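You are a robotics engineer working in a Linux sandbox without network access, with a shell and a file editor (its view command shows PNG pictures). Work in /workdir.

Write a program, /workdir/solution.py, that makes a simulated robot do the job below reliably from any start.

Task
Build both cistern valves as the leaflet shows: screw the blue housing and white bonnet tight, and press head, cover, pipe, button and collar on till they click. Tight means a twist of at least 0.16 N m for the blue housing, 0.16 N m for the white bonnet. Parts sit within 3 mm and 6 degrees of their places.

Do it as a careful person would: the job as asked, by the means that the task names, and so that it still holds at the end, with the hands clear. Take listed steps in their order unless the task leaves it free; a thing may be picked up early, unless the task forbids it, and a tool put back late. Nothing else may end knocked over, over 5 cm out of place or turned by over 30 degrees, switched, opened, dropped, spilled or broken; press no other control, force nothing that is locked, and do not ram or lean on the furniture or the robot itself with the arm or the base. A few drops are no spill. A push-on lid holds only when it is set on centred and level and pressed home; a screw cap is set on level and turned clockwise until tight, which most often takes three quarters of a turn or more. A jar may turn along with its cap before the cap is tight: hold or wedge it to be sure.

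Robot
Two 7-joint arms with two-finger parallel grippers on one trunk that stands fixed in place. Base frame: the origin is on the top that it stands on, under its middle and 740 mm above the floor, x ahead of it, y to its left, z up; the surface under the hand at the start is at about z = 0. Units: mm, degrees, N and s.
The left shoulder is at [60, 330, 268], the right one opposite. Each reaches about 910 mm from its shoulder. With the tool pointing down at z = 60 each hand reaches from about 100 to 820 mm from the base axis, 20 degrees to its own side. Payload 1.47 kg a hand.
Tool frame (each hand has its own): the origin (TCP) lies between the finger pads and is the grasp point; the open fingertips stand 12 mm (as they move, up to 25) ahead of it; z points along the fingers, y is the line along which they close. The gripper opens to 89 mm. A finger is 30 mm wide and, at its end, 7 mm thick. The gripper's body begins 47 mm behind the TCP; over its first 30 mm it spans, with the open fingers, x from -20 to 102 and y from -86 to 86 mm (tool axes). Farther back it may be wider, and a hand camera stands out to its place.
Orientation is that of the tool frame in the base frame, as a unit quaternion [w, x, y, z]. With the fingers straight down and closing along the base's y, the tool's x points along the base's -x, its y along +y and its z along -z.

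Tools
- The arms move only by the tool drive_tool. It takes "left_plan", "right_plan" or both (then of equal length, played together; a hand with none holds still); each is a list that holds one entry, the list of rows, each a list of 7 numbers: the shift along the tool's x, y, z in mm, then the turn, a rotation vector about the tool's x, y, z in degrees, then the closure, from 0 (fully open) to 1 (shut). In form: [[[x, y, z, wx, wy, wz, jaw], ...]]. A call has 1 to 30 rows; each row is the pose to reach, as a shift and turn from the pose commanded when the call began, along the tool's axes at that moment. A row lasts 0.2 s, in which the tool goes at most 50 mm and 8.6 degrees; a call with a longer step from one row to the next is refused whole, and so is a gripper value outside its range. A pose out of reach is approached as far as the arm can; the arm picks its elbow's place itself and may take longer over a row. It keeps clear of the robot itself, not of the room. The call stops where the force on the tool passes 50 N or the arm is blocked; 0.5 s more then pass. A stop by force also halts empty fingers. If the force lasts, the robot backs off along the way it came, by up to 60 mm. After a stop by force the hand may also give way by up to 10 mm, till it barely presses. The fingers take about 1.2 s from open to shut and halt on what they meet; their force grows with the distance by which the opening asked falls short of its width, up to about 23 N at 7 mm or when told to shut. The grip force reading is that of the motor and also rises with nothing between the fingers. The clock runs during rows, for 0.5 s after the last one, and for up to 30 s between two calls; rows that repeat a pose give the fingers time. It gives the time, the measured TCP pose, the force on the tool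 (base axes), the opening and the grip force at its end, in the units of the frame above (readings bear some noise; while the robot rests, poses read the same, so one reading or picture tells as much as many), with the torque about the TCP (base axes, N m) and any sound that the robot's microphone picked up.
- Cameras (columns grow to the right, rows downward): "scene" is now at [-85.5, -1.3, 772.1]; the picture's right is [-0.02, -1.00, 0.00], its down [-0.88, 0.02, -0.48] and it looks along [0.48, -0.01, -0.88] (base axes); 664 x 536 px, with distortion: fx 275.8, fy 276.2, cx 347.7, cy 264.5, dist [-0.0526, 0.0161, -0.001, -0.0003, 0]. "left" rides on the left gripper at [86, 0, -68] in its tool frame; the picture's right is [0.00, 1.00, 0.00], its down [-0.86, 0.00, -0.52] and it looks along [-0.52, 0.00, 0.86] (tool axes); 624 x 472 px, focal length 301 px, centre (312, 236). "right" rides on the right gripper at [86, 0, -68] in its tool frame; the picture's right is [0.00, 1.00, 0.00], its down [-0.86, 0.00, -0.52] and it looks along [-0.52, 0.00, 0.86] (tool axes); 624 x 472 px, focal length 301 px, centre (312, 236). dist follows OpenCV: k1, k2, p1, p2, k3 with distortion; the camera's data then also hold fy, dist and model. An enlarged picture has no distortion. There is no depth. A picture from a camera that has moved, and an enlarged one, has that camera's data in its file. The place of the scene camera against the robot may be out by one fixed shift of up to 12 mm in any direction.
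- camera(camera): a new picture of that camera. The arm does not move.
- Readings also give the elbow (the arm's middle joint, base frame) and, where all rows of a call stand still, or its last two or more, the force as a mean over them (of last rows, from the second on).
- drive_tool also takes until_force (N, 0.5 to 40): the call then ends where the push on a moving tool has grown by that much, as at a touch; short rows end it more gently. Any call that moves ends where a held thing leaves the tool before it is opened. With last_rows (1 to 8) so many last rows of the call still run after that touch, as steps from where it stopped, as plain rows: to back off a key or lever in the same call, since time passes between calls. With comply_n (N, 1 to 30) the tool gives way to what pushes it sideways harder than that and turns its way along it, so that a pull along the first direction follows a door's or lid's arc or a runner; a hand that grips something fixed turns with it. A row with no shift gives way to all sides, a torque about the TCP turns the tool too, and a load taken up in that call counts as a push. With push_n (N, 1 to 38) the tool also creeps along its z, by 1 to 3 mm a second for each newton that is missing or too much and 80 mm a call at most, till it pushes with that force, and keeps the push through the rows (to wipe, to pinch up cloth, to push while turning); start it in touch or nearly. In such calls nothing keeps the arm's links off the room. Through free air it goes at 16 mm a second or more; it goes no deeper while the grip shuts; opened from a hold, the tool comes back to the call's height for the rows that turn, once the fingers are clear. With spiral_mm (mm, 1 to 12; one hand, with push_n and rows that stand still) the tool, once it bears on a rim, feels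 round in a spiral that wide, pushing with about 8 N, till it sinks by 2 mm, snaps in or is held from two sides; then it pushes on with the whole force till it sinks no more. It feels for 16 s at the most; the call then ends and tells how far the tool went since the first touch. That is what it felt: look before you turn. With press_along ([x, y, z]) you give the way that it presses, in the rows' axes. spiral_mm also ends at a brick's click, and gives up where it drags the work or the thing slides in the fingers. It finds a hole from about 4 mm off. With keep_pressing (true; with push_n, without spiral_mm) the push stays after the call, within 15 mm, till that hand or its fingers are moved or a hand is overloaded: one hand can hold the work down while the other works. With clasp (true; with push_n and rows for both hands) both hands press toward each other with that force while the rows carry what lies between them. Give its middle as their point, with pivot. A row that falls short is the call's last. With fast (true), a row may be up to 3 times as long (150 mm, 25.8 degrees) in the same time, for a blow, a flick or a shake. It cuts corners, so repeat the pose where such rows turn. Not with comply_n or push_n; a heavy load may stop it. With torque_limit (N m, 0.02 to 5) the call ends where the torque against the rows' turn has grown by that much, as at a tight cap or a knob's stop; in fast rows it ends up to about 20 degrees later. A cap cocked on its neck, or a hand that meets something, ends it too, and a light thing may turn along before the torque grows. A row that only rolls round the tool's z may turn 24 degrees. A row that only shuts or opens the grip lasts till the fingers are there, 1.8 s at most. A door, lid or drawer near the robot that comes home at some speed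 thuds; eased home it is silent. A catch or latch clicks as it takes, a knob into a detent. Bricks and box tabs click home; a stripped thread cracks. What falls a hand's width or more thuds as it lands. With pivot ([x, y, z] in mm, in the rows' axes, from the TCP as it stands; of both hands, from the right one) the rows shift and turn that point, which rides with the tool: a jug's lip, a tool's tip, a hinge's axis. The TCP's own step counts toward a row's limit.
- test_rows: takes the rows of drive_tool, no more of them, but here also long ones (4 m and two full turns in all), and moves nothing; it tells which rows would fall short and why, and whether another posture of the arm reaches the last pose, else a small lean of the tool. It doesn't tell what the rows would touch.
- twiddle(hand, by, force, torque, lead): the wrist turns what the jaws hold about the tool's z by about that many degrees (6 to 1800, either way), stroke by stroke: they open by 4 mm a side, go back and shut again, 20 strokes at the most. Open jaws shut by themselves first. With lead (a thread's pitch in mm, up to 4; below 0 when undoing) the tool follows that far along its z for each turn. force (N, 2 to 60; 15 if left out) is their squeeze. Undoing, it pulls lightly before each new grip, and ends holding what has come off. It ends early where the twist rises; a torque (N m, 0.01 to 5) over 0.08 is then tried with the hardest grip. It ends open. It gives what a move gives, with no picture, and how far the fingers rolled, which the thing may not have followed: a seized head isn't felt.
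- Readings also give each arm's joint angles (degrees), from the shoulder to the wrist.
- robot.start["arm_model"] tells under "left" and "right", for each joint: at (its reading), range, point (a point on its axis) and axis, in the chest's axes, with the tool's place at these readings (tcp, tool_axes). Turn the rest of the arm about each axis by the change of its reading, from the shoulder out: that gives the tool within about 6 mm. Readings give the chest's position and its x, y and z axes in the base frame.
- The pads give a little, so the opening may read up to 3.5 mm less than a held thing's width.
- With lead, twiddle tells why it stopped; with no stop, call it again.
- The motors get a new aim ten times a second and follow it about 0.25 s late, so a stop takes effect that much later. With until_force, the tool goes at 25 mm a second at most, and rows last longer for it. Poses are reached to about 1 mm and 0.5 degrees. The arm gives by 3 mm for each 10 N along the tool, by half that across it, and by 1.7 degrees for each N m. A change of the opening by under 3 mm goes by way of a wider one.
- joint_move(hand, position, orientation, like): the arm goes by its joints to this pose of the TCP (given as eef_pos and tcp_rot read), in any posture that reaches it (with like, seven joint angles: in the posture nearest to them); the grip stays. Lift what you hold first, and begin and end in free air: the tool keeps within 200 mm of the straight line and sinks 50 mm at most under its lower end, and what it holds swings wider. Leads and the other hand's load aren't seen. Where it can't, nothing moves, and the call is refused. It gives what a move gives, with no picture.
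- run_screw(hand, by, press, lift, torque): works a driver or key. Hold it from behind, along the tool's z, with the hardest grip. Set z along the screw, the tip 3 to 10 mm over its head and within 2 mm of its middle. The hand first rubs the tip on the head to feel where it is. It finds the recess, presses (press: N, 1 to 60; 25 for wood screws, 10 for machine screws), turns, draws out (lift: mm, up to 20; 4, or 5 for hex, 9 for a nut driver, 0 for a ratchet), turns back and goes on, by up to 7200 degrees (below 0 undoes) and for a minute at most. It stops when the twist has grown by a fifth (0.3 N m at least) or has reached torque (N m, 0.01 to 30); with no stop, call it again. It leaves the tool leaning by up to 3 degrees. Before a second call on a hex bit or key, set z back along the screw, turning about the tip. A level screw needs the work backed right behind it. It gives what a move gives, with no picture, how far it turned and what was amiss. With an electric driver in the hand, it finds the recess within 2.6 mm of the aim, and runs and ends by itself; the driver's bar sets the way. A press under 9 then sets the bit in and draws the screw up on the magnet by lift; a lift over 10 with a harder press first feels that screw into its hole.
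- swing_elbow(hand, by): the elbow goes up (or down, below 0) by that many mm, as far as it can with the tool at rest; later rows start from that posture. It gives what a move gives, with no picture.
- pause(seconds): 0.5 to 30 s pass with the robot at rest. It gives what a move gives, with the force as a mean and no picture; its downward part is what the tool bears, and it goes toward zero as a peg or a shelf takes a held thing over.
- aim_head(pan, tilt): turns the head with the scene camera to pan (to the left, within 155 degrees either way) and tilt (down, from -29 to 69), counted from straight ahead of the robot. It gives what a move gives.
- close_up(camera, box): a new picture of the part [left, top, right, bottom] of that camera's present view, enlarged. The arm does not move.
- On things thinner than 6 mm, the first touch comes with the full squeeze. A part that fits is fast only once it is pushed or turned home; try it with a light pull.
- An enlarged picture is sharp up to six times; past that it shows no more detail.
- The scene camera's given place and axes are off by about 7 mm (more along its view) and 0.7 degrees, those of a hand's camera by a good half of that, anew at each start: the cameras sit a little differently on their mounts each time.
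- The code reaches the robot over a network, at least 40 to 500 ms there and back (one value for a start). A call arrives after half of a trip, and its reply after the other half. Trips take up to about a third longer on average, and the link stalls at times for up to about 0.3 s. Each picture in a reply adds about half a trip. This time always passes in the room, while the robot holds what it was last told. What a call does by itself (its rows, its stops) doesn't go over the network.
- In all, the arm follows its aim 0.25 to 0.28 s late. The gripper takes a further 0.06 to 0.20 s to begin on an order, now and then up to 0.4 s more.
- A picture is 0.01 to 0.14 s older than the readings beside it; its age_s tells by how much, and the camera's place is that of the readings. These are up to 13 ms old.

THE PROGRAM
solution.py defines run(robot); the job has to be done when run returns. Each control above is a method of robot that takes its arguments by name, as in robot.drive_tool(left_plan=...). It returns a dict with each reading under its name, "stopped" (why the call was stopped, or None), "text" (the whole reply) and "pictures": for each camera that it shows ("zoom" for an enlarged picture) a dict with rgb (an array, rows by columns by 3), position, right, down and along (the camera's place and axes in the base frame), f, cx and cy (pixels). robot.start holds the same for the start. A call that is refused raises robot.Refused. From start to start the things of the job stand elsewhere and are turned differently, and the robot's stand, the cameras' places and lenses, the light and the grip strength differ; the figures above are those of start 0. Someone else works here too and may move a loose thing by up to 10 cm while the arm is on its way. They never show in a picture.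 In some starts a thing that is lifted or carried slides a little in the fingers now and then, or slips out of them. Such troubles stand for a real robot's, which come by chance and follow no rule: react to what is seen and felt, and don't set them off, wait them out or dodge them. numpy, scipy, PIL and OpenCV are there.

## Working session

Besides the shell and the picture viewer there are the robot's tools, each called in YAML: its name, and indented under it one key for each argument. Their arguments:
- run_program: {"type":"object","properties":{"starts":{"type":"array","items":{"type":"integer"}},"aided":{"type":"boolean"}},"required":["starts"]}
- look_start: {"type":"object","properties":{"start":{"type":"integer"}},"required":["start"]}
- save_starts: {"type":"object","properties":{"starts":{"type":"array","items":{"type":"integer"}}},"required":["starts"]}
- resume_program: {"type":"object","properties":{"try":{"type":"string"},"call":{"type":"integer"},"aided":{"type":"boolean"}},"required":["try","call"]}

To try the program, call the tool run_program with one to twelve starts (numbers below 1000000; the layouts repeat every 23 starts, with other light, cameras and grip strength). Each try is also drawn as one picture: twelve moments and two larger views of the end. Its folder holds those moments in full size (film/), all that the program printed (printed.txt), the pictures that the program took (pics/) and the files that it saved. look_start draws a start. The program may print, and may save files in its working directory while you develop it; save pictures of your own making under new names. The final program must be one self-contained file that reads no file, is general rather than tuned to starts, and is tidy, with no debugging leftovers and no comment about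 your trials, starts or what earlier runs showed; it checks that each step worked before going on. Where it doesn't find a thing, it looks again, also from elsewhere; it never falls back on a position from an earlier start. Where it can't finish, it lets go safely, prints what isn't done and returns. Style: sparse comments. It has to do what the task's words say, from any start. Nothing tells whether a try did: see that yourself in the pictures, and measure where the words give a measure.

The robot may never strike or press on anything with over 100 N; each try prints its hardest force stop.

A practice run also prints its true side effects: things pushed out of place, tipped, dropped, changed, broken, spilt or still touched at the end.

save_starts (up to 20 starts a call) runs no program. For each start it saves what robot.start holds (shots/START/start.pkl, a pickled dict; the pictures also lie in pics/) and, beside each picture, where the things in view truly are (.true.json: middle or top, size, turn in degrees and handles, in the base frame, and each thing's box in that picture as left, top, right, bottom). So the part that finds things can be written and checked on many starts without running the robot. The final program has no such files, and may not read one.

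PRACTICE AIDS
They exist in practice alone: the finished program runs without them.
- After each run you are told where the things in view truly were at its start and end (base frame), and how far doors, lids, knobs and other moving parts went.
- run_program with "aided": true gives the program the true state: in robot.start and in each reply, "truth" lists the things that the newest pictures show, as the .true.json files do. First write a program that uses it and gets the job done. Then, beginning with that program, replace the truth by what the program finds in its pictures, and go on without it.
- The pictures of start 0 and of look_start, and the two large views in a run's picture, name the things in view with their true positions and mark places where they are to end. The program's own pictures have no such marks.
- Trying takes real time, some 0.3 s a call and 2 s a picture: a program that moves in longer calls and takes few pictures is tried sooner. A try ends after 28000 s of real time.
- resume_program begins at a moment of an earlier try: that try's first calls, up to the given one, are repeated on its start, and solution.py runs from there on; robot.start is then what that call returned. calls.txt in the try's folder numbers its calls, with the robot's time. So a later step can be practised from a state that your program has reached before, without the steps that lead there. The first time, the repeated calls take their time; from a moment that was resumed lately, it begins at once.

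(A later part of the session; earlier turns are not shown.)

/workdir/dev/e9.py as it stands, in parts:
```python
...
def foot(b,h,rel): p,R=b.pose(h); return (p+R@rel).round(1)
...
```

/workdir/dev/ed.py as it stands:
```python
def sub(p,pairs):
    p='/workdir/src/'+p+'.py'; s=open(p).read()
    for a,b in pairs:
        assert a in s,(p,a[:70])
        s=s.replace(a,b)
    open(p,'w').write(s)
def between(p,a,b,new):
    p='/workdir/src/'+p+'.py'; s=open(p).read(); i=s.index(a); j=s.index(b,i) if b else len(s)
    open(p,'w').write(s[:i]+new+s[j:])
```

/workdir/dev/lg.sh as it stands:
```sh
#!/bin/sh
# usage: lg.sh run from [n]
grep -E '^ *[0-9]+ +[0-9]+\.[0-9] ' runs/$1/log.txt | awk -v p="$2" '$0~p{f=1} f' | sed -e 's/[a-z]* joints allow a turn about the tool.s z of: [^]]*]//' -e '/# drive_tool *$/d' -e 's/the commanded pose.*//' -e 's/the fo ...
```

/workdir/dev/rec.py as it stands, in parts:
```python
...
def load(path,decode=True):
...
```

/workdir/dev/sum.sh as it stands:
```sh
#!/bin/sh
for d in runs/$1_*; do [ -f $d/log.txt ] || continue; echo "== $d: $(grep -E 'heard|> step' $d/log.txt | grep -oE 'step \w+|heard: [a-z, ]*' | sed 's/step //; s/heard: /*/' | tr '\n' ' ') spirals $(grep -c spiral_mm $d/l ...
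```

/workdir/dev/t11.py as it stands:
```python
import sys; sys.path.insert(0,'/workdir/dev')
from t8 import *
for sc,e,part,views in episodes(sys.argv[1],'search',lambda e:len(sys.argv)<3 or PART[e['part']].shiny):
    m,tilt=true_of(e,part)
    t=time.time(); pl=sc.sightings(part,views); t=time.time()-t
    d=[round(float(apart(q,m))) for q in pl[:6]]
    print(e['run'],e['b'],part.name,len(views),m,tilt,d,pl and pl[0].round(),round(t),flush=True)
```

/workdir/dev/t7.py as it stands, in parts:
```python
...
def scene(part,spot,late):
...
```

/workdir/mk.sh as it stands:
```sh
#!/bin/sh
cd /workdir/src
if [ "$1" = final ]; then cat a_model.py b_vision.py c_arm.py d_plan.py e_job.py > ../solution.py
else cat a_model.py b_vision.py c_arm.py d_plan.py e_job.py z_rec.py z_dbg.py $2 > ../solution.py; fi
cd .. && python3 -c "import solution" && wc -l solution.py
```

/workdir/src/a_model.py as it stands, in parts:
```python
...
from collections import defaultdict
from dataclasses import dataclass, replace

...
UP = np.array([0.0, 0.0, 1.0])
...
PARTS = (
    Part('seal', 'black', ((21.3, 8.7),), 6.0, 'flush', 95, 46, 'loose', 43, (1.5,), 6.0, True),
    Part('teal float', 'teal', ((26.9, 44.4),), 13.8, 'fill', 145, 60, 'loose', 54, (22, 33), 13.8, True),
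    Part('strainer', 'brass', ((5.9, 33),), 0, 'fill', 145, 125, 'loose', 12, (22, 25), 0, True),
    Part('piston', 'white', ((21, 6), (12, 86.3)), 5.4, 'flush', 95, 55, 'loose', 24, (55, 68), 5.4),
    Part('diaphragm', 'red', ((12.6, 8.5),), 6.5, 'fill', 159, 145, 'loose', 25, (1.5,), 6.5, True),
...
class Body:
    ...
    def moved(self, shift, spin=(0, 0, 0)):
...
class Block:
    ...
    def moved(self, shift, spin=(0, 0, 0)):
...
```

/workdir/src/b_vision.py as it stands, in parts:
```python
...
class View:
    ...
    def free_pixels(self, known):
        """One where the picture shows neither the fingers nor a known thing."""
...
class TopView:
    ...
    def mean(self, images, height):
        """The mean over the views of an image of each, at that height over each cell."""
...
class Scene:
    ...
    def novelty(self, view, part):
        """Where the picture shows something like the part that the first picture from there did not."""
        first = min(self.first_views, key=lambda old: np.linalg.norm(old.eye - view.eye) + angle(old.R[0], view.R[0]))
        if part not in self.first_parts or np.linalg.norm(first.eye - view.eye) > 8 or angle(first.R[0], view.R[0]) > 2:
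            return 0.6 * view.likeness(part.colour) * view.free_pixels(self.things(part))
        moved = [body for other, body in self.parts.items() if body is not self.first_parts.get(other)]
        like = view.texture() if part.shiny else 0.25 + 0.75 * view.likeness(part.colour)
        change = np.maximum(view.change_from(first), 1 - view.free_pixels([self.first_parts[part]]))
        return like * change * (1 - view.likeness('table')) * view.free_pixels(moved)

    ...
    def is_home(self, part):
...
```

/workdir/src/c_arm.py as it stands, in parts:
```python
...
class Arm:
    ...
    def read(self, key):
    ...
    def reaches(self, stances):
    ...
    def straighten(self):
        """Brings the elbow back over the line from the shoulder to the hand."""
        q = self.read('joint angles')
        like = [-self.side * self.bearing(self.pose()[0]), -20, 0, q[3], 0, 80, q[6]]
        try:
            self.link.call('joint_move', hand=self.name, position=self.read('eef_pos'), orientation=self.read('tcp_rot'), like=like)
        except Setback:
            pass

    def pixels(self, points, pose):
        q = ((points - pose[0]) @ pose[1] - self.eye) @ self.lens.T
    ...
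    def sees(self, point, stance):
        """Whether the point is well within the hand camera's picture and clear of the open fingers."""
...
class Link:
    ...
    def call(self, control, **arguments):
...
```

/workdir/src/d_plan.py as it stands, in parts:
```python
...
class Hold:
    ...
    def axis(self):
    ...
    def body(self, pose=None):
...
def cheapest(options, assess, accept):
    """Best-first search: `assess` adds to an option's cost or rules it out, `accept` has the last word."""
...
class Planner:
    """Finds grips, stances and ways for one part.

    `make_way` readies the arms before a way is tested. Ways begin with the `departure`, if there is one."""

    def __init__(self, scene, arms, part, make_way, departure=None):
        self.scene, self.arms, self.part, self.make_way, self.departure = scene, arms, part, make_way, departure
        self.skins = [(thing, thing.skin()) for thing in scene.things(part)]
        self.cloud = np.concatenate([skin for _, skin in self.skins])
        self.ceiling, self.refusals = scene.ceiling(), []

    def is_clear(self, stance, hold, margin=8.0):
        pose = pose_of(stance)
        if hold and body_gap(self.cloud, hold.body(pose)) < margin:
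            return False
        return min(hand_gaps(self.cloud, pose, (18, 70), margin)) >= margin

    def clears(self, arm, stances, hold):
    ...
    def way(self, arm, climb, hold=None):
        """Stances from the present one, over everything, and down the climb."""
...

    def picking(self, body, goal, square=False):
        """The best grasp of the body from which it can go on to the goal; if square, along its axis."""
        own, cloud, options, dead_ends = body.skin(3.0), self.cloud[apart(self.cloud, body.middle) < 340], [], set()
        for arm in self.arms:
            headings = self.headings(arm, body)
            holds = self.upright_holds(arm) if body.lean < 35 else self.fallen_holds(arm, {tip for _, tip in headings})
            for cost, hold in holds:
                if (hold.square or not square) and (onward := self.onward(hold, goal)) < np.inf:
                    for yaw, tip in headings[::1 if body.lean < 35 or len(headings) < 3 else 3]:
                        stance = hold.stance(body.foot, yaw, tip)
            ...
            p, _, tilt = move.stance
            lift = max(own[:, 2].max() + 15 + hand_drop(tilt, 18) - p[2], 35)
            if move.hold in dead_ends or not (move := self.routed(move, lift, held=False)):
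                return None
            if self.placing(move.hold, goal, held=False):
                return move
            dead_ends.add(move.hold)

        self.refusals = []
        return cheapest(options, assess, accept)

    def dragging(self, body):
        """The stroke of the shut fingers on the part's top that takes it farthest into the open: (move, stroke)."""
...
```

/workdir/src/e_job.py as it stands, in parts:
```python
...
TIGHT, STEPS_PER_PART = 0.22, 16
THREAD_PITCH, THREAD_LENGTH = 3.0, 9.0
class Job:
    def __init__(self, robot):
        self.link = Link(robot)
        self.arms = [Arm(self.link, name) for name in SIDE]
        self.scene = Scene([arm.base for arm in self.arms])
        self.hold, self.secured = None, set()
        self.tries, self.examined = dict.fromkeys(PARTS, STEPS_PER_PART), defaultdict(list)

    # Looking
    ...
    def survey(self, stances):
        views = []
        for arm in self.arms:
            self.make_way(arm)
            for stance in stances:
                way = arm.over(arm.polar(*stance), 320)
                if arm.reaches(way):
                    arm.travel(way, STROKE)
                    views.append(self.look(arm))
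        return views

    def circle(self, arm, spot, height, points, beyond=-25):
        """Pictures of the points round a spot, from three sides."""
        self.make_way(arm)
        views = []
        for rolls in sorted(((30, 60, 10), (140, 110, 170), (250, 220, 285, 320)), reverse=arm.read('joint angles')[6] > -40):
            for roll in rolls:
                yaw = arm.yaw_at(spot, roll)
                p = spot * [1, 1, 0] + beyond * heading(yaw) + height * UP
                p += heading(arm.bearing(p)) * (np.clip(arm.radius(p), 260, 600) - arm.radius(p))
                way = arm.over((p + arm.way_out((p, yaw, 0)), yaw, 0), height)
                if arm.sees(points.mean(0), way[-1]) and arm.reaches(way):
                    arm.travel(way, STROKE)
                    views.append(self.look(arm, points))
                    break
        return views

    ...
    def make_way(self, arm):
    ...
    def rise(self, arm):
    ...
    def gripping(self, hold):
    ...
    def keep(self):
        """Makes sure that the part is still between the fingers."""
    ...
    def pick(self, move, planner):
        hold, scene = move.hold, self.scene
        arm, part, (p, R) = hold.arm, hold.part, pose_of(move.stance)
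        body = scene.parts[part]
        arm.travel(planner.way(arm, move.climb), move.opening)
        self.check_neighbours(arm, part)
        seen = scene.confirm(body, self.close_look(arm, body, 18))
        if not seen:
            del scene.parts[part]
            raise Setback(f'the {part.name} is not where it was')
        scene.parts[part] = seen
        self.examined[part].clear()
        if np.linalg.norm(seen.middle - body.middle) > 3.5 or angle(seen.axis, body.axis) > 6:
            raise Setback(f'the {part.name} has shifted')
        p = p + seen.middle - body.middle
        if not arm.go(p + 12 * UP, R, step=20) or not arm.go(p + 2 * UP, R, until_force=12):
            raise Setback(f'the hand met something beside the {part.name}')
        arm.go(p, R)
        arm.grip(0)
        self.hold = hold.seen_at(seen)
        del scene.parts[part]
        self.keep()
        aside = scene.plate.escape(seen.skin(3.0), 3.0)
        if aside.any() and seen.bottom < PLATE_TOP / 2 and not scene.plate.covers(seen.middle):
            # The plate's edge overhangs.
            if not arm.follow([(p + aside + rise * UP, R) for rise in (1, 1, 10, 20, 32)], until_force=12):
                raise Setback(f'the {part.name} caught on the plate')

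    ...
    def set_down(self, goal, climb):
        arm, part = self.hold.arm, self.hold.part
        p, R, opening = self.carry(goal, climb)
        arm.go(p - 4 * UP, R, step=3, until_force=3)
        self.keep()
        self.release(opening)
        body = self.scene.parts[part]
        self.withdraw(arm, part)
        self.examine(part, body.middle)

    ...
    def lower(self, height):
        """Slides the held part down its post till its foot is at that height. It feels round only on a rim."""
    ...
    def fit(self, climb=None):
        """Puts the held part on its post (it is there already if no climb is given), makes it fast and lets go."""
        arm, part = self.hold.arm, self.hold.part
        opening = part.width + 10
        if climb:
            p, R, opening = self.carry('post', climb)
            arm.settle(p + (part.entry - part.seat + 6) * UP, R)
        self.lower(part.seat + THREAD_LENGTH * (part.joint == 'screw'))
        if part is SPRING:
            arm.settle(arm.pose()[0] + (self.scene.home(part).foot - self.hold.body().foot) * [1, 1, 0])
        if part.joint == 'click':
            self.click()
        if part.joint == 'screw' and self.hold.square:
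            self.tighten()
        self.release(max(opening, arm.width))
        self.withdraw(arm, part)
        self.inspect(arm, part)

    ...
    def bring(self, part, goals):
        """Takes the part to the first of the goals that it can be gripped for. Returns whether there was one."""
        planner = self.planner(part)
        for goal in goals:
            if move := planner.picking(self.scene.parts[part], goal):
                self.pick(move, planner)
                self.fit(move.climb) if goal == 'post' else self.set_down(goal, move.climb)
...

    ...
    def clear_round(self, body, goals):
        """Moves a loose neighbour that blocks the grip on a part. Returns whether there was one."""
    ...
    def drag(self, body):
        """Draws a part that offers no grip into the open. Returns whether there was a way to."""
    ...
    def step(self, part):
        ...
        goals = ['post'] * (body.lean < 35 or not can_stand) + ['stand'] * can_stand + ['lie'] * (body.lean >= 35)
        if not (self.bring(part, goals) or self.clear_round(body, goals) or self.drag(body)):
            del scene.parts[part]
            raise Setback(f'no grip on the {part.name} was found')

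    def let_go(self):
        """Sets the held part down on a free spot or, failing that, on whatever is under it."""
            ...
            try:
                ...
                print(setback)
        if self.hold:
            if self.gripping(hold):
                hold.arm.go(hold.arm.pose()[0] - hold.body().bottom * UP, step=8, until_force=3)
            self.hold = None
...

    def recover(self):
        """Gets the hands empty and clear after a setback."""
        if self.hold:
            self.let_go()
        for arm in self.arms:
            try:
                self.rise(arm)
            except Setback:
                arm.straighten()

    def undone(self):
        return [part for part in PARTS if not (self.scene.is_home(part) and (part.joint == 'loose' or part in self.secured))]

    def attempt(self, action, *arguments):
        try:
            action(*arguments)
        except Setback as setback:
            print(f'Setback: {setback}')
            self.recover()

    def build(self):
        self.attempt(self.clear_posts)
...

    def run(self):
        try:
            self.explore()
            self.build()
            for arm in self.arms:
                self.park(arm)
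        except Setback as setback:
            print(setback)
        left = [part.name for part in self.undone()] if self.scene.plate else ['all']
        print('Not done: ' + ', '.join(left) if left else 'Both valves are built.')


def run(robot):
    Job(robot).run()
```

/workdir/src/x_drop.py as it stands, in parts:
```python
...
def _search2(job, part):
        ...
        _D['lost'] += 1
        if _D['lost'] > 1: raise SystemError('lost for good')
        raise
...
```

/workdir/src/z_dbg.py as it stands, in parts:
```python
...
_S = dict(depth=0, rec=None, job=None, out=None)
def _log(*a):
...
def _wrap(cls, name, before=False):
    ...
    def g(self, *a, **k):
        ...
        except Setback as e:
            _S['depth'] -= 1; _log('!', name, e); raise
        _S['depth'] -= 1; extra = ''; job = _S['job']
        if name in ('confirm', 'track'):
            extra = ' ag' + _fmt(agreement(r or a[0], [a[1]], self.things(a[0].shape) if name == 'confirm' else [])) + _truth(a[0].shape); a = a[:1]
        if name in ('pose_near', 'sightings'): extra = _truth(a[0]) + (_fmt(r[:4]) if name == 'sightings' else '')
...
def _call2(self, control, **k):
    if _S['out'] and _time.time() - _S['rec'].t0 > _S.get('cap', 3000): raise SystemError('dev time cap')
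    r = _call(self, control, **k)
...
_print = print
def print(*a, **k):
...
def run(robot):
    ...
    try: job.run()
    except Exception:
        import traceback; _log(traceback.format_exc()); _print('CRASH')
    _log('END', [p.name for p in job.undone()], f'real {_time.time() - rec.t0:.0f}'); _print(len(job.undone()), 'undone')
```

```bash
cd /workdir; cat > /tmp/e.py <<'E'
import sys; sys.path.insert(0,'/workdir/dev')
from ed import *
sub('b_vision',[("        moved = [body for other, body in self.parts.items() if body is not self.first_parts.get(other)]\n",
"        hidden = [body for other, body in self.parts.items() if body is not self.first_parts.get(other)]\n        hidden += [thing for thing in self.fixed if thing is not self.rack]\n"),("view.free_pixels(moved)","view.free_pixels(hidden)")])
sub('d_plan',[('''    `make_way` readies the arms before a way is tested. Ways begin with the `departure`, if there is one."""

    def __init__(self, scene, arms, part, make_way, departure=None):
        self.scene, self.arms, self.part, self.make_way, self.departure = scene, arms, part, make_way, departure
''','''    `make_way` readies the arms before a way is tested. Ways begin with the `departure`, if there is one."""

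    def __init__(self, scene, arms, part, make_way, departure=None):
        self.scene, self.arms, self.part = scene, arms, part
        self.make_way, self.departure = make_way, departure
'''),
('''    def picking(self, body, goal, square=False):
        """The best grasp of the body from which it can go on to the goal; if square, along its axis."""''','''    def picking(self, body, goal, square=False, misses=()):
        """The best grasp, other than the misses, from which the body can go on to the goal; if square, along its axis."""'''),
('''        self.refusals = []
        return cheapest(options, assess, accept)

    def dragging''','''        self.refusals = list(misses)
        return cheapest(options, assess, accept)

    def dragging''')])
sub('e_job',[("self.examined = dict.fromkeys(PARTS, STEPS_PER_PART), defaultdict(list)\n","self.examined, self.misses = dict.fromkeys(PARTS, STEPS_PER_PART), defaultdict(list), []\n"),
("        p = p + seen.middle - body.middle\n","        p = p + seen.middle - body.middle\n        self.misses.append((arm, move.stance))\n"),
("        del scene.parts[part]\n        self.keep()\n","        del scene.parts[part]\n        self.keep()\n        self.misses.clear()\n"),
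("planner.picking(self.scene.parts[part], goal):","planner.picking(self.scene.parts[part], goal, misses=self.misses):"),
("""        if not (self.bring(part, goals) or self.clear_round(body, goals) or self.drag(body)):
            del scene.parts[part]
""","""        if not (self.bring(part, goals) or not self.misses and (self.clear_round(body, goals) or self.drag(body))):
            self.misses.clear()
            del scene.parts[part]
"""),
("""        self.make_way(arm)
        views = []
        for rolls in""","""        self.make_way(arm)
        views, planner = [], self.planner(None)
        for rolls in"""),
("if arm.sees(points.mean(0), way[-1]) and arm.reaches(way):","if arm.sees(points.mean(0), way[-1]) and planner.clears(arm, way, None) and arm.reaches(way):"),
("""        if self.hold:
            if self.gripping(hold):
""","""        if self.hold:
            if hold.arm.width > 4:
"""),
("""        arm, part = self.hold.arm, self.hold.part
        for _ in range(4):
""","""        arm, part = self.hold.arm, self.hold.part
        if part in self.secured:
            # It went tight short of its seat, so its thread has to be started anew.
            self.secured.remove(part)
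            self.link.call('twiddle', hand=arm.name, by=-540, force=30, lead=-THREAD_PITCH)
        for _ in range(4):
""")])
between('e_job',"    def attempt(self","    def build",'''    def attempt(self, action, *arguments):
        try:
            action(*arguments)
        except Exception as setback:
            print(f'Setback: {setback}')
            self.recover()

''')
between('e_job',"    def run(self):","def run(robot)",'''    def run(self):
        for _ in range(2):
            if not self.scene.first_views:
                self.attempt(self.explore)
        if self.scene.first_views:
            self.build()
        for arm in self.arms:
            self.attempt(self.park, arm)
        left = [part.name for part in self.undone()]
        print('Not done: ' + ', '.join(left) if left else 'Both valves are built.')


''')
between('e_job',"    def recover(self):","    def undone",'''    def recover(self):
        """Gets the hands empty and clear after a setback."""
        if self.hold:
            with suppress(Exception):
                self.let_go()
        for arm in self.arms:
            try:
                self.rise(arm)
            except Setback:
                arm.straighten()

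''')
sub('a_model',[("from dataclasses","from contextlib import suppress\nfrom dataclasses")])
sub('c_arm',[("""        try:
            self.link.call('joint_move', hand=self.name, position=self.read('eef_pos'), orientation=self.read('tcp_rot'), like=like)
        except Setback:
            pass
""","""        with suppress(Setback):
            self.link.call('joint_move', hand=self.name, position=self.read('eef_pos'), orientation=self.read('tcp_rot'), like=like)
""")])
sub('z_dbg',[("raise SystemError('dev time cap')","raise SystemExit('dev time cap')"),("    except Exception:\n        import traceback","    except BaseException:\n        import traceback"),
("            _S['depth'] -= 1; _log('!', name, e); raise\n","            _S['depth'] -= 1; _log('!', name, e); raise\n        except Exception:\n            import traceback; _S['depth'] -= 1; _log('Error', traceback.format_exc()); _print('BUG'); raise\n")])
sub('x_drop',[("SystemError","SystemExit")])
E
python3 /tmp/e.py; ./mk.sh; sed -n '/def let_go/,$p' src/e_job.py; python3 dev/t11.py 021 | cut -c1-120 | awk '{print}' | grep -vE '\] [0-9]+ \[([0-9]|1[0-9]),'
```

```text
1962 solution.py
    def let_go(self):
        """Sets the held part down on a free spot or, failing that, on whatever is under it."""
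        hold = self.hold
        hold.arm.still(3)
        for goal in ('stand', 'lie'):
            try:
                if self.hold and self.gripping(hold):
                    self.rise(hold.arm)
                    self.set_down(goal, [hold.arm.stance()])
            except Setback as setback:
                print(setback)
        if self.hold:
            if hold.arm.width > 4:
                hold.arm.go(hold.arm.pose()[0] - hold.body().bottom * UP, step=8, until_force=3)
            self.hold = None
            hold.arm.grip(hold.part.width + 10)

    def recover(self):
        """Gets the hands empty and clear after a setback."""
        if self.hold:
            with suppress(Exception):
                self.let_go()
        for arm in self.arms:
            try:
                self.rise(arm)
            except Setback:
                arm.straighten()

    def undone(self):
        return [part for part in PARTS if not (self.scene.is_home(part) and (part.joint == 'loose' or part in self.secured))]

    def attempt(self, action, *arguments):
        try:
            action(*arguments)
        except Exception as setback:
            print(f'Setback: {setback}')
            self.recover()

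    def build(self):
        self.attempt(self.clear_posts)
        while (undone := self.undone()) and self.tries[part := undone[0]] > 0:
            self.tries[part] -= 1
            self.link.heard.clear()
            self.attempt(self.step, part)
            if 'pop' in self.link.heard:
                self.secured -= {other for other in PARTS if other.joint == 'click' and other.post == part.post}

    def run(self):
        for _ in range(2):
            if not self.scene.first_views:
                self.attempt(self.explore)
        if self.scene.first_views:
            self.build()
        for arm in self.arms:
            self.attempt(self.park, arm)
        left = [part.name for part in self.undone()]
        print('Not done: ' + ', '.join(left) if left else 'Both valves are built.')


def run(robot):
    Job(robot).run()
021_start19 731 head 12 [295. -40. 156.] 0 [36, 103, 216, 159, 152, 96] [331. -37.  20.] 1
021_start19 821 rod 12 [333. -68.   4.] 90 [87, 28, 814, 778, 145, 386] [ 322. -154.    5.] 1
021_start30 443 spring 12 [257. -69.  41.] 0 [72, 160, 3, 100, 99, 172] [328. -79.  35.] 1
```

```bash
cd /workdir; (python3 dev/t9.py 021 0 > /tmp/o0 2>&1 &  python3 dev/t9.py 021 1 > /tmp/o1 2>&1; wait); cat /tmp/o0 /tmp/o1
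```

```text
021_start19 1058 rod 6 there [333. -68.   4.] 90 None 5
45 cases 2.7222018241882324
37 cases 3.004897356033325
```

```bash
cd /workdir; cat > /tmp/e.py <<'E'
import sys; sys.path.insert(0,'/workdir/dev')
from ed import *
sub('e_job',[("        self.lower(part.seat + THREAD_LENGTH * (part.joint == 'screw'))\n","""        height = part.seat + THREAD_LENGTH * (part.joint == 'screw')
        if self.hold.body().foot[2] > height + 1:
            self.lower(height)
""")])
E
python3 /tmp/e.py
cat > src/x_undo.py <<'E'


_inspect, _faked = Job.inspect, set()
def _inspect2(job, arm, part, at_hand=True):
    _inspect(job, arm, part, at_hand)
    if part not in _faked and job.scene.is_home(part):
        _faked.add(part)
        if part.joint == 'screw': job.scene.parts[part] = job.scene.parts[part].moved(2.6 * UP); _log('FAKED', part.name)
        if part.joint == 'click': job.secured.discard(part); _log('FAKED', part.name)
Job.inspect = _inspect2
E
./mk.sh dev x_undo.py
```

```text
1974 solution.py
```

run_program:
  starts: [24,26,28]
  aided: true

```text
start 24: the program ran to its end; ended at 868 s after 490 calls; force stops 0; side effects: none; picture: runs/023_start24/film.png
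truly, at the start (base frame, mm): black flush seal middle [389.0, 238.0, 5.0], turned 178.0 degrees; white piston middle [402.0, 491.0, 44.0], turned 34.0 degrees; orange push rod middle [420.0, 128.0, 59.0], turned -90.0 degrees; button spring middle [520.0, 60.0, 11.0], turned -82.0 degrees; teal float middle [501.0, 233.0, 23.0], turned -58.0 degrees; brass strainer middle [203.0, 170.0, 17.0], turned 152.0 degrees; red diaphragm middle [104.0, -74.0, 5.0], turned -14.0 degrees; blue housing middle [410.0, 393.0, 59.0], turned 150.0 degrees; grey valve head middle [168.0, 255.0, 15.0], turned -50.0 degrees; chrome push button middle [291.0, 602.0, 9.0], turned -129.0 degrees; button collar middle [304.0, 484.0, 21.0], turned 89.0 degrees; white bonnet middle [301.0, -24.0, 23.0], turned 44.0 degrees; green cover middle [461.0, -26.0, 9.0], turned 104.0 degrees; purple refill pipe middle [318.0, -111.0, 30.0], turned 112.0 degrees; leaflet middle [675.0, 247.0, 133.0], turned -86.0 degrees
truly, at the end (base frame, mm): teal float middle [295.0, 156.0, 83.0], turned -89.0 degrees; blue housing middle [295.0, 260.0, 89.0], turned 131.0 degrees; grey valve head middle [295.0, 260.0, 155.0], turned -80.0 degrees; chrome push button middle [295.0, 260.0, 202.0], turned 162.0 degrees; button collar middle [295.0, 260.0, 181.0], turned 40.0 degrees; white bonnet middle [295.0, 155.0, 156.0], turned 74.0 degrees; green cover middle [295.0, 155.0, 178.0], turned 104.0 degrees; purple refill pipe middle [295.0, 100.0, 60.0], turned 52.0 degrees
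0 undone

start 26: the program ran to its end; ended at 810 s after 505 calls; force stops 0; side effects: none; picture: runs/023_start26/film.png
truly, at the start (base frame, mm): black flush seal middle [213.0, 555.0, 5.0], turned 55.0 degrees; white piston middle [354.0, 360.0, 44.0], turned -174.0 degrees; yellow float middle [228.0, 300.0, 15.0], turned -45.0 degrees; orange push rod middle [320.0, 28.0, 59.0], turned -90.0 degrees; button spring middle [175.0, -94.0, 11.0], turned 80.0 degrees; teal float middle [25.0, -136.0, 23.0], turned -55.0 degrees; brass strainer middle [294.0, -241.0, 17.0], turned -67.0 degrees; red diaphragm middle [372.0, 167.0, 5.0], turned 169.0 degrees; blue housing middle [8.0, 171.0, 59.0], turned 160.0 degrees; grey valve head middle [108.0, 189.0, 15.0], turned -62.0 degrees; chrome push button middle [154.0, 382.0, 9.0], turned -87.0 degrees; button collar middle [313.0, 545.0, 21.0], turned 109.0 degrees; white bonnet middle [397.0, 39.0, 23.0], turned 22.0 degrees; green cover middle [264.0, -146.0, 9.0], turned 168.0 degrees; purple refill pipe middle [96.0, -62.0, 30.0], turned -81.0 degrees; leaflet middle [570.0, 52.0, 133.0], turned -92.0 degrees
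truly, at the end (base frame, mm): teal float middle [196.0, 55.0, 83.0], turned -145.0 degrees; blue housing middle [195.0, 160.0, 89.0], turned -130.0 degrees; grey valve head middle [195.0, 160.0, 155.0], turned -22.0 degrees; chrome push button middle [195.0, 160.0, 202.0], turned 144.0 degrees; button collar middle [195.0, 160.0, 181.0], turned 19.0 degrees; white bonnet middle [195.0, 55.0, 156.0], turned 43.0 degrees; green cover middle [195.0, 55.0, 178.0], turned -163.0 degrees; purple refill pipe middle [195.0, 0.0, 60.0], turned 149.0 degrees
0 undone

start 28: the program ran to its end; ended at 1550 s after 906 calls; force stops 1, the hardest at 50 N; side effects: none; picture: runs/023_start28/film.png
truly, at the start (base frame, mm): black flush seal middle [176.0, 300.0, 5.0], turned 166.0 degrees; white piston middle [379.0, 456.0, 44.0], turned -37.0 degrees; yellow float middle [217.0, 63.0, 15.0], turned -136.0 degrees; orange push rod middle [420.0, -72.0, 59.0], turned -90.0 degrees; button spring middle [182.0, 155.0, 11.0], turned -139.0 degrees; teal float middle [460.0, -239.0, 23.0], turned -32.0 degrees; brass strainer middle [369.0, -267.0, 17.0], turned 171.0 degrees; red diaphragm middle [493.0, -59.0, 5.0], turned -108.0 degrees; blue housing middle [266.0, 383.0, 59.0], turned -132.0 degrees; grey valve head middle [255.0, 195.0, 15.0], turned -162.0 degrees; chrome push button middle [424.0, 288.0, 9.0], turned -164.0 degrees; button collar middle [352.0, 271.0, 21.0], turned -172.0 degrees; white bonnet middle [130.0, -116.0, 23.0], turned -4.0 degrees; green cover middle [137.0, 15.0, 9.0], turned 0.0 degrees; purple refill pipe middle [358.0, 83.0, 30.0], turned 21.0 degrees
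truly, at the end (base frame, mm): orange push rod middle [295.0, 60.0, 149.0], turned -89.0 degrees; button spring middle [182.0, 155.0, 11.0], turned -139.0 degrees; teal float middle [295.0, -44.0, 83.0], turned 9.0 degrees; blue housing middle [295.0, 60.0, 89.0], turned 177.0 degrees; grey valve head middle [295.0, 60.0, 155.0], turned 178.0 degrees; chrome push button middle [424.0, 288.0, 9.0], turned -164.0 degrees; button collar middle [352.0, 271.0, 21.0], turned -172.0 degrees; white bonnet middle [295.0, -45.0, 156.0], turned -14.0 degrees; green cover middle [295.0, -45.0, 178.0], turned -30.0 degrees; purple refill pipe middle [295.0, -100.0, 60.0], turned -49.0 degrees
3 undone
```

```bash
cd /workdir; dev/sum.sh 023; dev/lg.sh 023_start24 'FAKED bonnet' 22 330; dev/lg.sh 023_start28 'step rod' 70 250 | grep -vE 'circle|survey'
```

```text
== runs/023_start24: seal teal strainer piston diaphragm yellow bonnet housing housing cover *snap  cover head *snap  head pipe *snap pipe rod spring button *snap button collar *snap  collar  spirals 4 circles 2
== runs/023_start26: seal teal strainer piston diaphragm yellow bonnet housing cover *snap  cover head *snap  head pipe *snap  pipe rod spring button *snap button collar *snap  collar  spirals 3 circles 2
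== runs/023_start28: seal teal strainer piston diaphragm yellow yellow yellow bonnet housing housing cover *snap  cover head *snap  head pipe *snap pipe rod spring spring spring spring spring spring  spirals 1 circles 32
 185  260.2 PRINT Setback: the yellow float is not where it was
 455  858.7 PRINT Setback: no grip on the spring was found
 653 1166.9 PRINT Setback: the spring was not found
 716 1249.0 PRINT Setback: no grip on the spring was found
 905 1543.7 PRINT Setback: the spring was not found
 906 1550.4 PRINT Not done: spring, button, collar
 211  386.4   FAKED bonnet
 211  386.4 > step housing
 214  388.4   = placing <hold left [0.0, 0.0, 108.8] 0.0> post -> <move <hold left [0.0, 0.0, 108.8] 0.0> ([295.6, 260.9, 138.8] 89.94 0.00) open 72 c2> refusals 0 
 214  388.4  = picking <housing [410.9, 394.4, 0.0] lean 0.0> post -> <move <hold left [0.0, 0.0, 108.8] 0.0> ([410.9, 394.4, 108.8] 119.94 0.00) open 72 c2> refusals 0 
 214  388.4  > pick <move <hold left [0.0, 0.0, 108.8] 0.0> ([410.9, 394.4, 108.8] 119.94 0.00) open 72 c2> .
 217  392.1   = confirm <housing [410.9, 394.4, 0.0] lean 0.0> -> <housing [410.4, 393.7, 0.0] lean 0.0>  ag(0.85 0.72 1.00) TRUE [410.0, 393.0] z[0.0, 118.0] tilt 0 
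 221  397.4  < pick -> None <housing [410.5, 393.8, 0.0] lean 0.1> F[-0.3, 0.7, 0.2] w55.2 g27.6 (5s)
 221  397.4  > fit (([410.9, 394.4, 157.5] 119.94 0.00) ([410.9, 394.4, 313.7] 119.94 0.00))
 222  397.4   = placing <hold left [0.2, 0.0, 108.9] 0.1> post -> <move <hold left [0.2, 0.0, 108.9] 0.1> ([295.6, 261.3, 138.9] 89.94 0.10) open 72 c2> refusals 0 
 222  397.4   = lowered -> [10] [24, 30, 49, 49, 109, 169, 169, 169, 171, 162] 
 225  401.3   = track <housing [295.1, 259.9, 162.4] lean 0.3> -> None  ag(0.60 0.75 1.00) TRUE [296.0, 260.0] z[162.0, 281.0] tilt 0 
 228  409.1    # drive_tool stopped in row 22 (left hand): UNTIL; 
 228  409.1   = lower 39.00 -> None <housing [294.6, 259.8, 39.1] lean 0.5> F[-2.0, -1.7, 1.6] w55.2 g26.6 (4s)
 228  409.1   > tighten
 229  460.5    # twiddle fingers rolled: 720.0 | strokes: 6
 230  497.0    # twiddle fingers rolled: 348.0 | strokes: 5 | stopped: the twist at the wrist rose to the torque asked for
 230  497.0   < tighten -> None <housing [294.8, 259.1, 31.1] lean 0.6> F[-0.1, 0.5, -0.1] w69.1 g0.1 (57s)
 233  499.4   = find_on_post housing (.) -> True <housing [295.1, 260.4, 30.5] lean 0.0> ag(0.88 0.71 1.00) TRUE [295.0, 260.0] z[30.0, 148.0] tilt 0 
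 233  499.4   FAKED housing
 233  499.4 > step housing
 236  500.6   = placing <hold left [0.0, 0.0, 108.8] 0.0> post -> <move <hold left [0.0, 0.0, 108.8] 0.0> ([295.6, 260.9, 138.8] 89.94 0.00) open 72 c2> refusals 0 
 236  500.6  = picking <housing [295.1, 260.4, 33.1] lean 0.0> post -> <move <hold left [0.0, 0.0, 108.8] 0.0> ([295.1, 260.4, 141.9] 89.94 0.00) open 72 c2> refusals 0 
 432  827.7 > step rod
 435  835.3   = straighten -> None  
 437  835.3   = placing <hold left [0.0, 0.0, 109.0] 0.0> post -> <move <hold left [0.0, 0.0, 109.0] 0.0> ([294.5, 60.6, 205.0] 59.97 0.00) open 24 c2> refusals 0 
 437  835.3  = picking <rod [419.6, -71.5, 6.0] lean 0.0> post -> <move <hold left [0.0, 0.0, 109.0] 0.0> ([419.6, -71.5, 115.0] 59.97 0.00) open 24 c2> refusals 0 (6s)
 437  835.3  > pick <move <hold left [0.0, 0.0, 109.0] 0.0> ([419.6, -71.5, 115.0] 59.97 0.00) open 24 c2> .
 440  841.7   = confirm <rod [419.6, -71.5, 6.0] lean 0.0> -> <rod [419.5, -72.0, 6.0] lean 0.0>  ag(0.87 0.80 0.79) TRUE [420.0, -72.0] z[6.0, 112.0] tilt 0 
 444  846.2  < pick -> None <rod [419.0, -71.7, 6.0] lean 0.2> F[-0.7, 0.3, -1.3] w7.9 g25.3 (7s)
 444  846.2  > fit (([419.6, -71.5, 151.7] 59.97 0.00) ([419.6, -71.5, 318.3] 59.97 0.00))
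 445  846.2   = placing <hold left [-0.3, -0.0, 109.4] -0.1> post -> <move <hold left [-0.3, -0.0, 109.4] -0.1> ([294.2, 60.2, 205.4] 59.97 -0.11) open 24 c2> refusals 0 
 445  846.2   = lowered -> [11] [24, 42, 53, 53, 77, 101, 185, 197, 197, 197, 190] 
 448  849.8   = track <rod [294.3, 61.5, 190.4] lean 0.2> -> None  ag(0.80 0.48 1.00) TRUE [295.0, 61.0] z[191.0, 297.0] tilt 0 
 452  856.5   = lower 96.00 -> None <rod [294.6, 60.3, 96.2] lean 0.3> F[0.5, -0.9, -0.3] w7.9 g24.4 (4s)
 455  858.7   = find_on_post rod (.) -> True <rod [295.0, 60.6, 94.5] lean 0.0> ag(0.81 0.65 0.38) TRUE [295.0, 60.0] z[96.0, 202.0] tilt 0 
 455  858.7 > step spring
 455  858.7  = picking <spring [250.0, 117.3, 0.0] lean 0.0> post -> None refusals 0 (6s)
 455  858.7  = picking <spring [250.0, 117.3, 0.0] lean 0.0> stand -> None refusals 0 (5s)
 455  858.7  > drag <spring [250.0, 117.3, 0.0] lean 0.0>
 455  858.7   = dragging <spring [250.0, 117.3, 0.0] lean 0.0> -> None  
 455  858.7  < drag -> False  
 455  858.7 ! step no grip on the spring was found
 455  858.7 PRINT Setback: no grip on the spring was found
 455  858.7 > recover
 455  858.7 > step spring
 455  858.7  > search spring
 493  914.6   = find_on_post spring [12] -> False  TRUE [182.0, 155.0] z[0.0, 22.0] tilt 0 
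 493  914.6   = sightings spring [12] -> [8]  TRUE [182.0, 155.0] z[0.0, 22.0] tilt 0([250.0, 116.0, 20.0] [328.0, 50.0, 20.0] [325.0, -28.0, 35.0] [310.0, -97.0, 20.0]) 
 493  914.6   > examine spring [250.0, 116.0, 20.0]
 515  957.0   < examine -> False None TRUE [182.0, 155.0] z[0.0, 22.0] tilt 0 (28s)
 515  957.0   > examine spring [328.0, 50.0, 20.0]
 537 1001.2   < examine -> False None TRUE [182.0, 155.0] z[0.0, 22.0] tilt 0 (36s)
 537 1001.2   > examine spring [325.0, -28.0, 35.0]
 558 1037.4   < examine -> False None TRUE [182.0, 155.0] z[0.0, 22.0] tilt 0 (27s)
 558 1037.4   > examine spring [310.0, -97.0, 20.0]
 580 1081.8   < examine -> False None TRUE [182.0, 155.0] z[0.0, 22.0] tilt 0 (36s)
 623 1127.0   = find_on_post spring [14] -> False  TRUE [182.0, 155.0] z[0.0, 22.0] tilt 0 
 623 1127.0   = sightings spring [14] -> [11]  TRUE [182.0, 155.0] z[0.0, 22.0] tilt 0([145.0, -700.0, 50.0] [64.0, -700.0, 50.0] [208.0, -700.0, 35.0] [-38.0, -217.0, 35.0]) 
 623 1127.0   > examine spring [145.0, -700.0, 50.0]
 632 1139.9   < examine -> False None TRUE [182.0, 155.0] z[0.0, 22.0] tilt 0 (11s)
 632 1139.9   > examine spring [64.0, -700.0, 50.0]
 641 1151.5   < examine -> False None TRUE [182.0, 155.0] z[0.0, 22.0] tilt 0 (10s)
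 641 1151.5   > examine spring [208.0, -700.0, 35.0]
 650 1162.3   < examine -> False None TRUE [182.0, 155.0] z[0.0, 22.0] tilt 0 (10s)
 650 1162.3   > examine spring [-38.0, -217.0, 35.0]
```

```bash
cd /workdir; dev/lg.sh 023_start24 'FAKED housing' 50 250 | grep -vE 'placing|picking'; grep -n -E 'stops so far|force on the tool|50 N' runs/023_start28/log.txt | head; python3 - <<'E'
import sys; sys.path.insert(0,'/workdir/dev')
from rec import load
for i,(name,k,r,tag) in enumerate(load('/workdir/runs/023_start28',False)):
    if 'stops so far' in r.get('text',''): print(i,name,{a:b for a,b in k.items() if 'plan' not in a},r['text'][-400:]); break
E
head -30 dev/t7.py; ls runs | tr '\n' ' '; du -sh runs; df -h /workdir | tail -1
```

```text
 233  499.4   FAKED housing
 233  499.4 > step housing
 236  500.6  > pick <move <hold left [0.0, 0.0, 108.8] 0.0> ([295.1, 260.4, 141.9] 89.94 0.00) open 72 c2> .
 239  504.1   = confirm <housing [295.1, 260.4, 33.1] lean 0.0> -> <housing [295.3, 259.0, 33.1] lean 0.0>  ag(0.83 0.76 1.00) TRUE [295.0, 260.0] z[30.0, 148.0] tilt 0 
 243  509.6  < pick -> None <housing [295.7, 259.0, 33.1] lean 0.3> F[-3.9, -2.2, 1.2] w55.5 g26.8 (6s)
 243  509.6  > fit
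 243  509.6   > tighten
 244  547.9    # twiddle fingers rolled: -540.0 | strokes: 4
 245  586.5    # twiddle fingers rolled: 518.0 | strokes: 5 | stopped: the twist at the wrist rose to the torque asked for
 245  586.5   < tighten -> None <housing [295.4, 260.7, 33.2] lean 0.6> F[0.5, -0.3, -0.2] w69.1 g0.0 (55s)
 248  588.4   = find_on_post housing (.) -> True <housing [295.1, 260.4, 30.5] lean 0.0> ag(0.89 0.74 1.00) TRUE [295.0, 260.0] z[30.0, 148.0] tilt 0 
 248  588.4 > step cover
 251  590.2  > pick <move <hold left [0.0, 0.0, 27.3] 0.0> ([461.1, -25.5, 27.3] 69.94 0.00) open 54 c2> .
 254  594.2   = confirm <cover [461.1, -25.5, 0.0] lean 0.0> -> <cover [461.0, -26.0, 0.0] lean 0.0>  ag(0.82 0.70 1.00) TRUE [461.0, -26.0] z[0.0, 18.0] tilt 0 
 258  599.0  < pick -> None <cover [460.5, -25.9, -0.0] lean 0.1> F[0.5, 0.0, -0.3] w38.0 g28.0 (6s)
 258  599.0  > fit (([461.1, -25.5, 62.3] 69.94 0.00) ([461.1, -25.5, 232.2] 69.94 0.00))
 259  599.0   = lowered -> [12] [17, 49, 49, 49, 49, 133, 181, 193, 205, 205, 205, 199] 
 262  603.2   = track <cover [295.8, 156.2, 198.6] lean 0.1> -> None  ag(0.73 0.54 1.00) TRUE [296.0, 156.0] z[199.0, 217.0] tilt 0 
 264  606.4    # drive_tool heard: snap | stopped in row 4 (left hand): UNTIL; 
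 264  606.4   = lower 169.00 -> None <cover [294.9, 155.2, 169.1] lean 0.1> F[0.7, -1.0, -1.0] w38.0 g28.0 
 264  606.4   = click -> None <cover [294.9, 155.2, 169.1] lean 0.1> F[0.7, -1.0, -1.0] w38.0 g28.0 
 267  608.4   = find_on_post cover (.) -> True <cover [295.5, 156.4, 167.5] lean 0.0> ag(0.86 0.81 0.68) TRUE [295.0, 155.0] z[169.0, 187.0] tilt 0 
 267  608.4   FAKED cover
 267  608.4 > step cover
 269  608.4  > pick <move <hold left [0.0, 0.0, 32.3] 0.0> ([295.5, 156.4, 199.8] 69.94 0.00) open 54 c2> .
 272  611.8   = confirm <cover [295.5, 156.4, 167.5] lean 0.0> -> <cover [295.3, 156.4, 167.5] lean 0.0>  ag(0.85 0.82 0.69) TRUE [295.0, 155.0] z[169.0, 187.0] tilt 0 
 276  617.6  < pick -> None <cover [295.4, 156.3, 167.5] lean 0.2> F[-0.4, -0.7, 0.2] w37.8 g27.0 (6s)
 276  617.6  > fit
 277  619.0    = press 9 -> None <cover [295.4, 156.3, 167.5] lean 0.3> F[-3.4, 3.6, 7.7] w37.8 g27.6 
 278  620.5    = press 13 -> None <cover [295.4, 156.2, 167.5] lean 0.4> F[-4.7, 4.2, 12.8] w37.8 g26.9 
 279  621.9    = press 17 -> None <cover [295.4, 156.2, 167.4] lean 0.4> F[-7.2, 6.2, 16.9] w37.8 g27.2 
 280  622.7    = press 2.50 [0.0, 0.0, 1.0] {'rows': 1} -> None <cover [295.3, 156.2, 167.4] lean 0.3> F[-1.1, 1.9, 5.1] w37.8 g27.3 
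 280  622.7   = click -> None <cover [295.3, 156.2, 167.4] lean 0.3> F[-1.1, 1.9, 5.1] w37.8 g27.3 (6s)
 283  625.7   = find_on_post cover (.) -> True <cover [295.5, 154.9, 169.5] lean 0.0> ag(0.84 0.74 0.71) TRUE [295.0, 155.0] z[169.0, 187.0] tilt 0 
 283  625.7 > step head
 286  627.9  > pick <move <hold left [2.7, 0.0, 34.5] -12.0> ([170.3, 252.0, 34.3] 119.94 -12.00) open 73 c4> .
 289  632.6   = confirm <head [168.0, 255.9, 0.0] lean 0.0> -> <head [167.5, 255.5, 0.0] lean 0.0>  ag(0.82 0.59 1.00) TRUE [168.0, 255.0] z[0.0, 30.0] tilt 0 
 293  638.0  < pick -> None <head [167.2, 255.3, -0.0] lean 0.1> F[-0.1, -0.6, 1.2] w56.1 g26.8 (8s)
 293  638.0  > fit (([170.3, 252.0, 72.2] 119.94 -12.00) ([170.3, 252.0, 182.2] 119.94 -12.00) ([256.9, 202.0, 182.2] 119.94 -12.00) ([256.9, 202.0, 245.6] 119.94 -12.00))
 294  638.0   = lowered -> [16] [19, 39, 61, 83, 125, 149, 149, 149, 149, 170, 191, 200, 178, 178, 178, 168] 
43:  85  129.1    # drive_tool stopped in row 4 (left hand): the force on the tool changed by as much as was asked; the commanded pose now lies on the row's line, as far along as the tool got
45:  87  131.7    # drive_tool stopped in row 3 (left hand): the force on the tool changed by as much as was asked; the commanded pose now lies on the row's line, as far along as the tool got
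47:  89  134.4    # drive_tool stopped in row 4 (left hand): the force on the tool changed by as much as was asked; the commanded pose now lies on the row's line, as far along as the tool got
76: 132  195.1    # drive_tool stopped in row 6 (right hand): the force on the tool changed by as much as was asked; the commanded pose now lies on the row's line, as far along as the tool got
102: 177  253.8    # drive_tool stopped in row 5 (right hand): the force on the tool changed by as much as was asked; the commanded pose now lies on the row's line, as far along as the tool got
134: 253  356.2    # drive_tool stopped in row 18 (left hand): the force on the tool changed by as much as was asked; the commanded pose now lies on the row's line, as far along as the tool got
164: 295  495.8    # drive_tool stopped in row 22 (left hand): the force on the tool changed by as much as was asked; the commanded pose now lies on the row's line, as far along as the tool got
194: 332  708.9    # drive_tool heard: snap | stopped in row 4 (right hand): the force on the tool changed by as much as was asked; the commanded pose now lies on the row's line, as far along as the tool got
222: 368  748.4    # drive_tool heard: snap | stopped in row 3 (left hand): the force on the tool changed by as much as was asked; the commanded pose now lies on the row's line, as far along as the tool got
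250: 409  799.9    # drive_tool stopped in row 4 (right hand): the force on the tool changed by as much as was asked; the commanded pose now lies on the row's line, as far along as the tool got
705 drive_tool {'push_n': 3} , 522.2]
right joints allow a turn about the tool's z of: [220.0, -170.0]
chest position: [-0.1, -0.1, 268.0]
chest axes: [[1.0, 0.0, 0.0], [0.0, 1.0, 0.0], [0.0, 0.0, 1.0]]
head pan, tilt: [13.5, 63.9]
stops so far: 1, the hardest at 50 N
stopped in row 8 (right hand): the force on the tool passed its limit at 50 N (the readings are from after the stop); the commanded pose is now the measured one
"""synthetic: a part against the plate's edge, at its turn and at the start"""
import sys; sys.path.insert(0,'/workdir/dev')
from t6 import *
def scene(part,spot,late):
    sc=Scene([a.base for a in arms]); sc.plate=Block(PLATE,(295,-50),0); sc.rack=Block(RACK,(420,-150),0); sc.fixed.append(sc.rack)
    sc.parts[ROD]=Body(ROD,(420,-122,6))
    if late:
        for p in PARTS[:PARTS.index(part)]: sc.parts[p]=sc.home(p)
    sc.parts[part]=Body(part,spot); return sc
for n in sys.argv[1:]:
    part=PART[n]; out=[]
    for y in (-170,-140,-115,-95,-70,-40,10):
        row=''
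        for late in (1,0):
            sc=scene(part,(344.6+part.radius-0.5,y,0),late); pl=Planner(sc,arms,part,lambda a:0); m=pl.picking(sc.parts[part],'post' if late else 'stand')
            g=m and min(hand_gaps(pl.cloud,pose_of(m.stance),(part.width,m.opening)))
            row+=f'{g:.1f}/' if m else '--/'
            if m: break
        out.append(row)
    print(n,' '.join(out),flush=True)
002_start0 003_start0 004_start0 005_start0 006_start0 007_start0 008_start0 009_start0 010_start0 011_start0 012_start0 013_start0 014_start1 014_start3 014_start8 015_start0 015_start1 015_start12 015_start14 015_start3 015_start8 016_start3 017_start3 018_start0 018_start1 018_start12 018_start2 018_start3 018_start8 019_start1 019_start12 019_start3 019_start4 019_start5 019_start6 019_start7 019_start8 020_start10 020_start11 020_start13 020_start14 020_start15 020_start9 021_start16 021_start17 021_start18 021_start19 021_start30 021_start33 022_start33 023_start24 023_start26 023_start28 5.1G	runs
/dev/vda        252G  7.1G   75G   9% /
```

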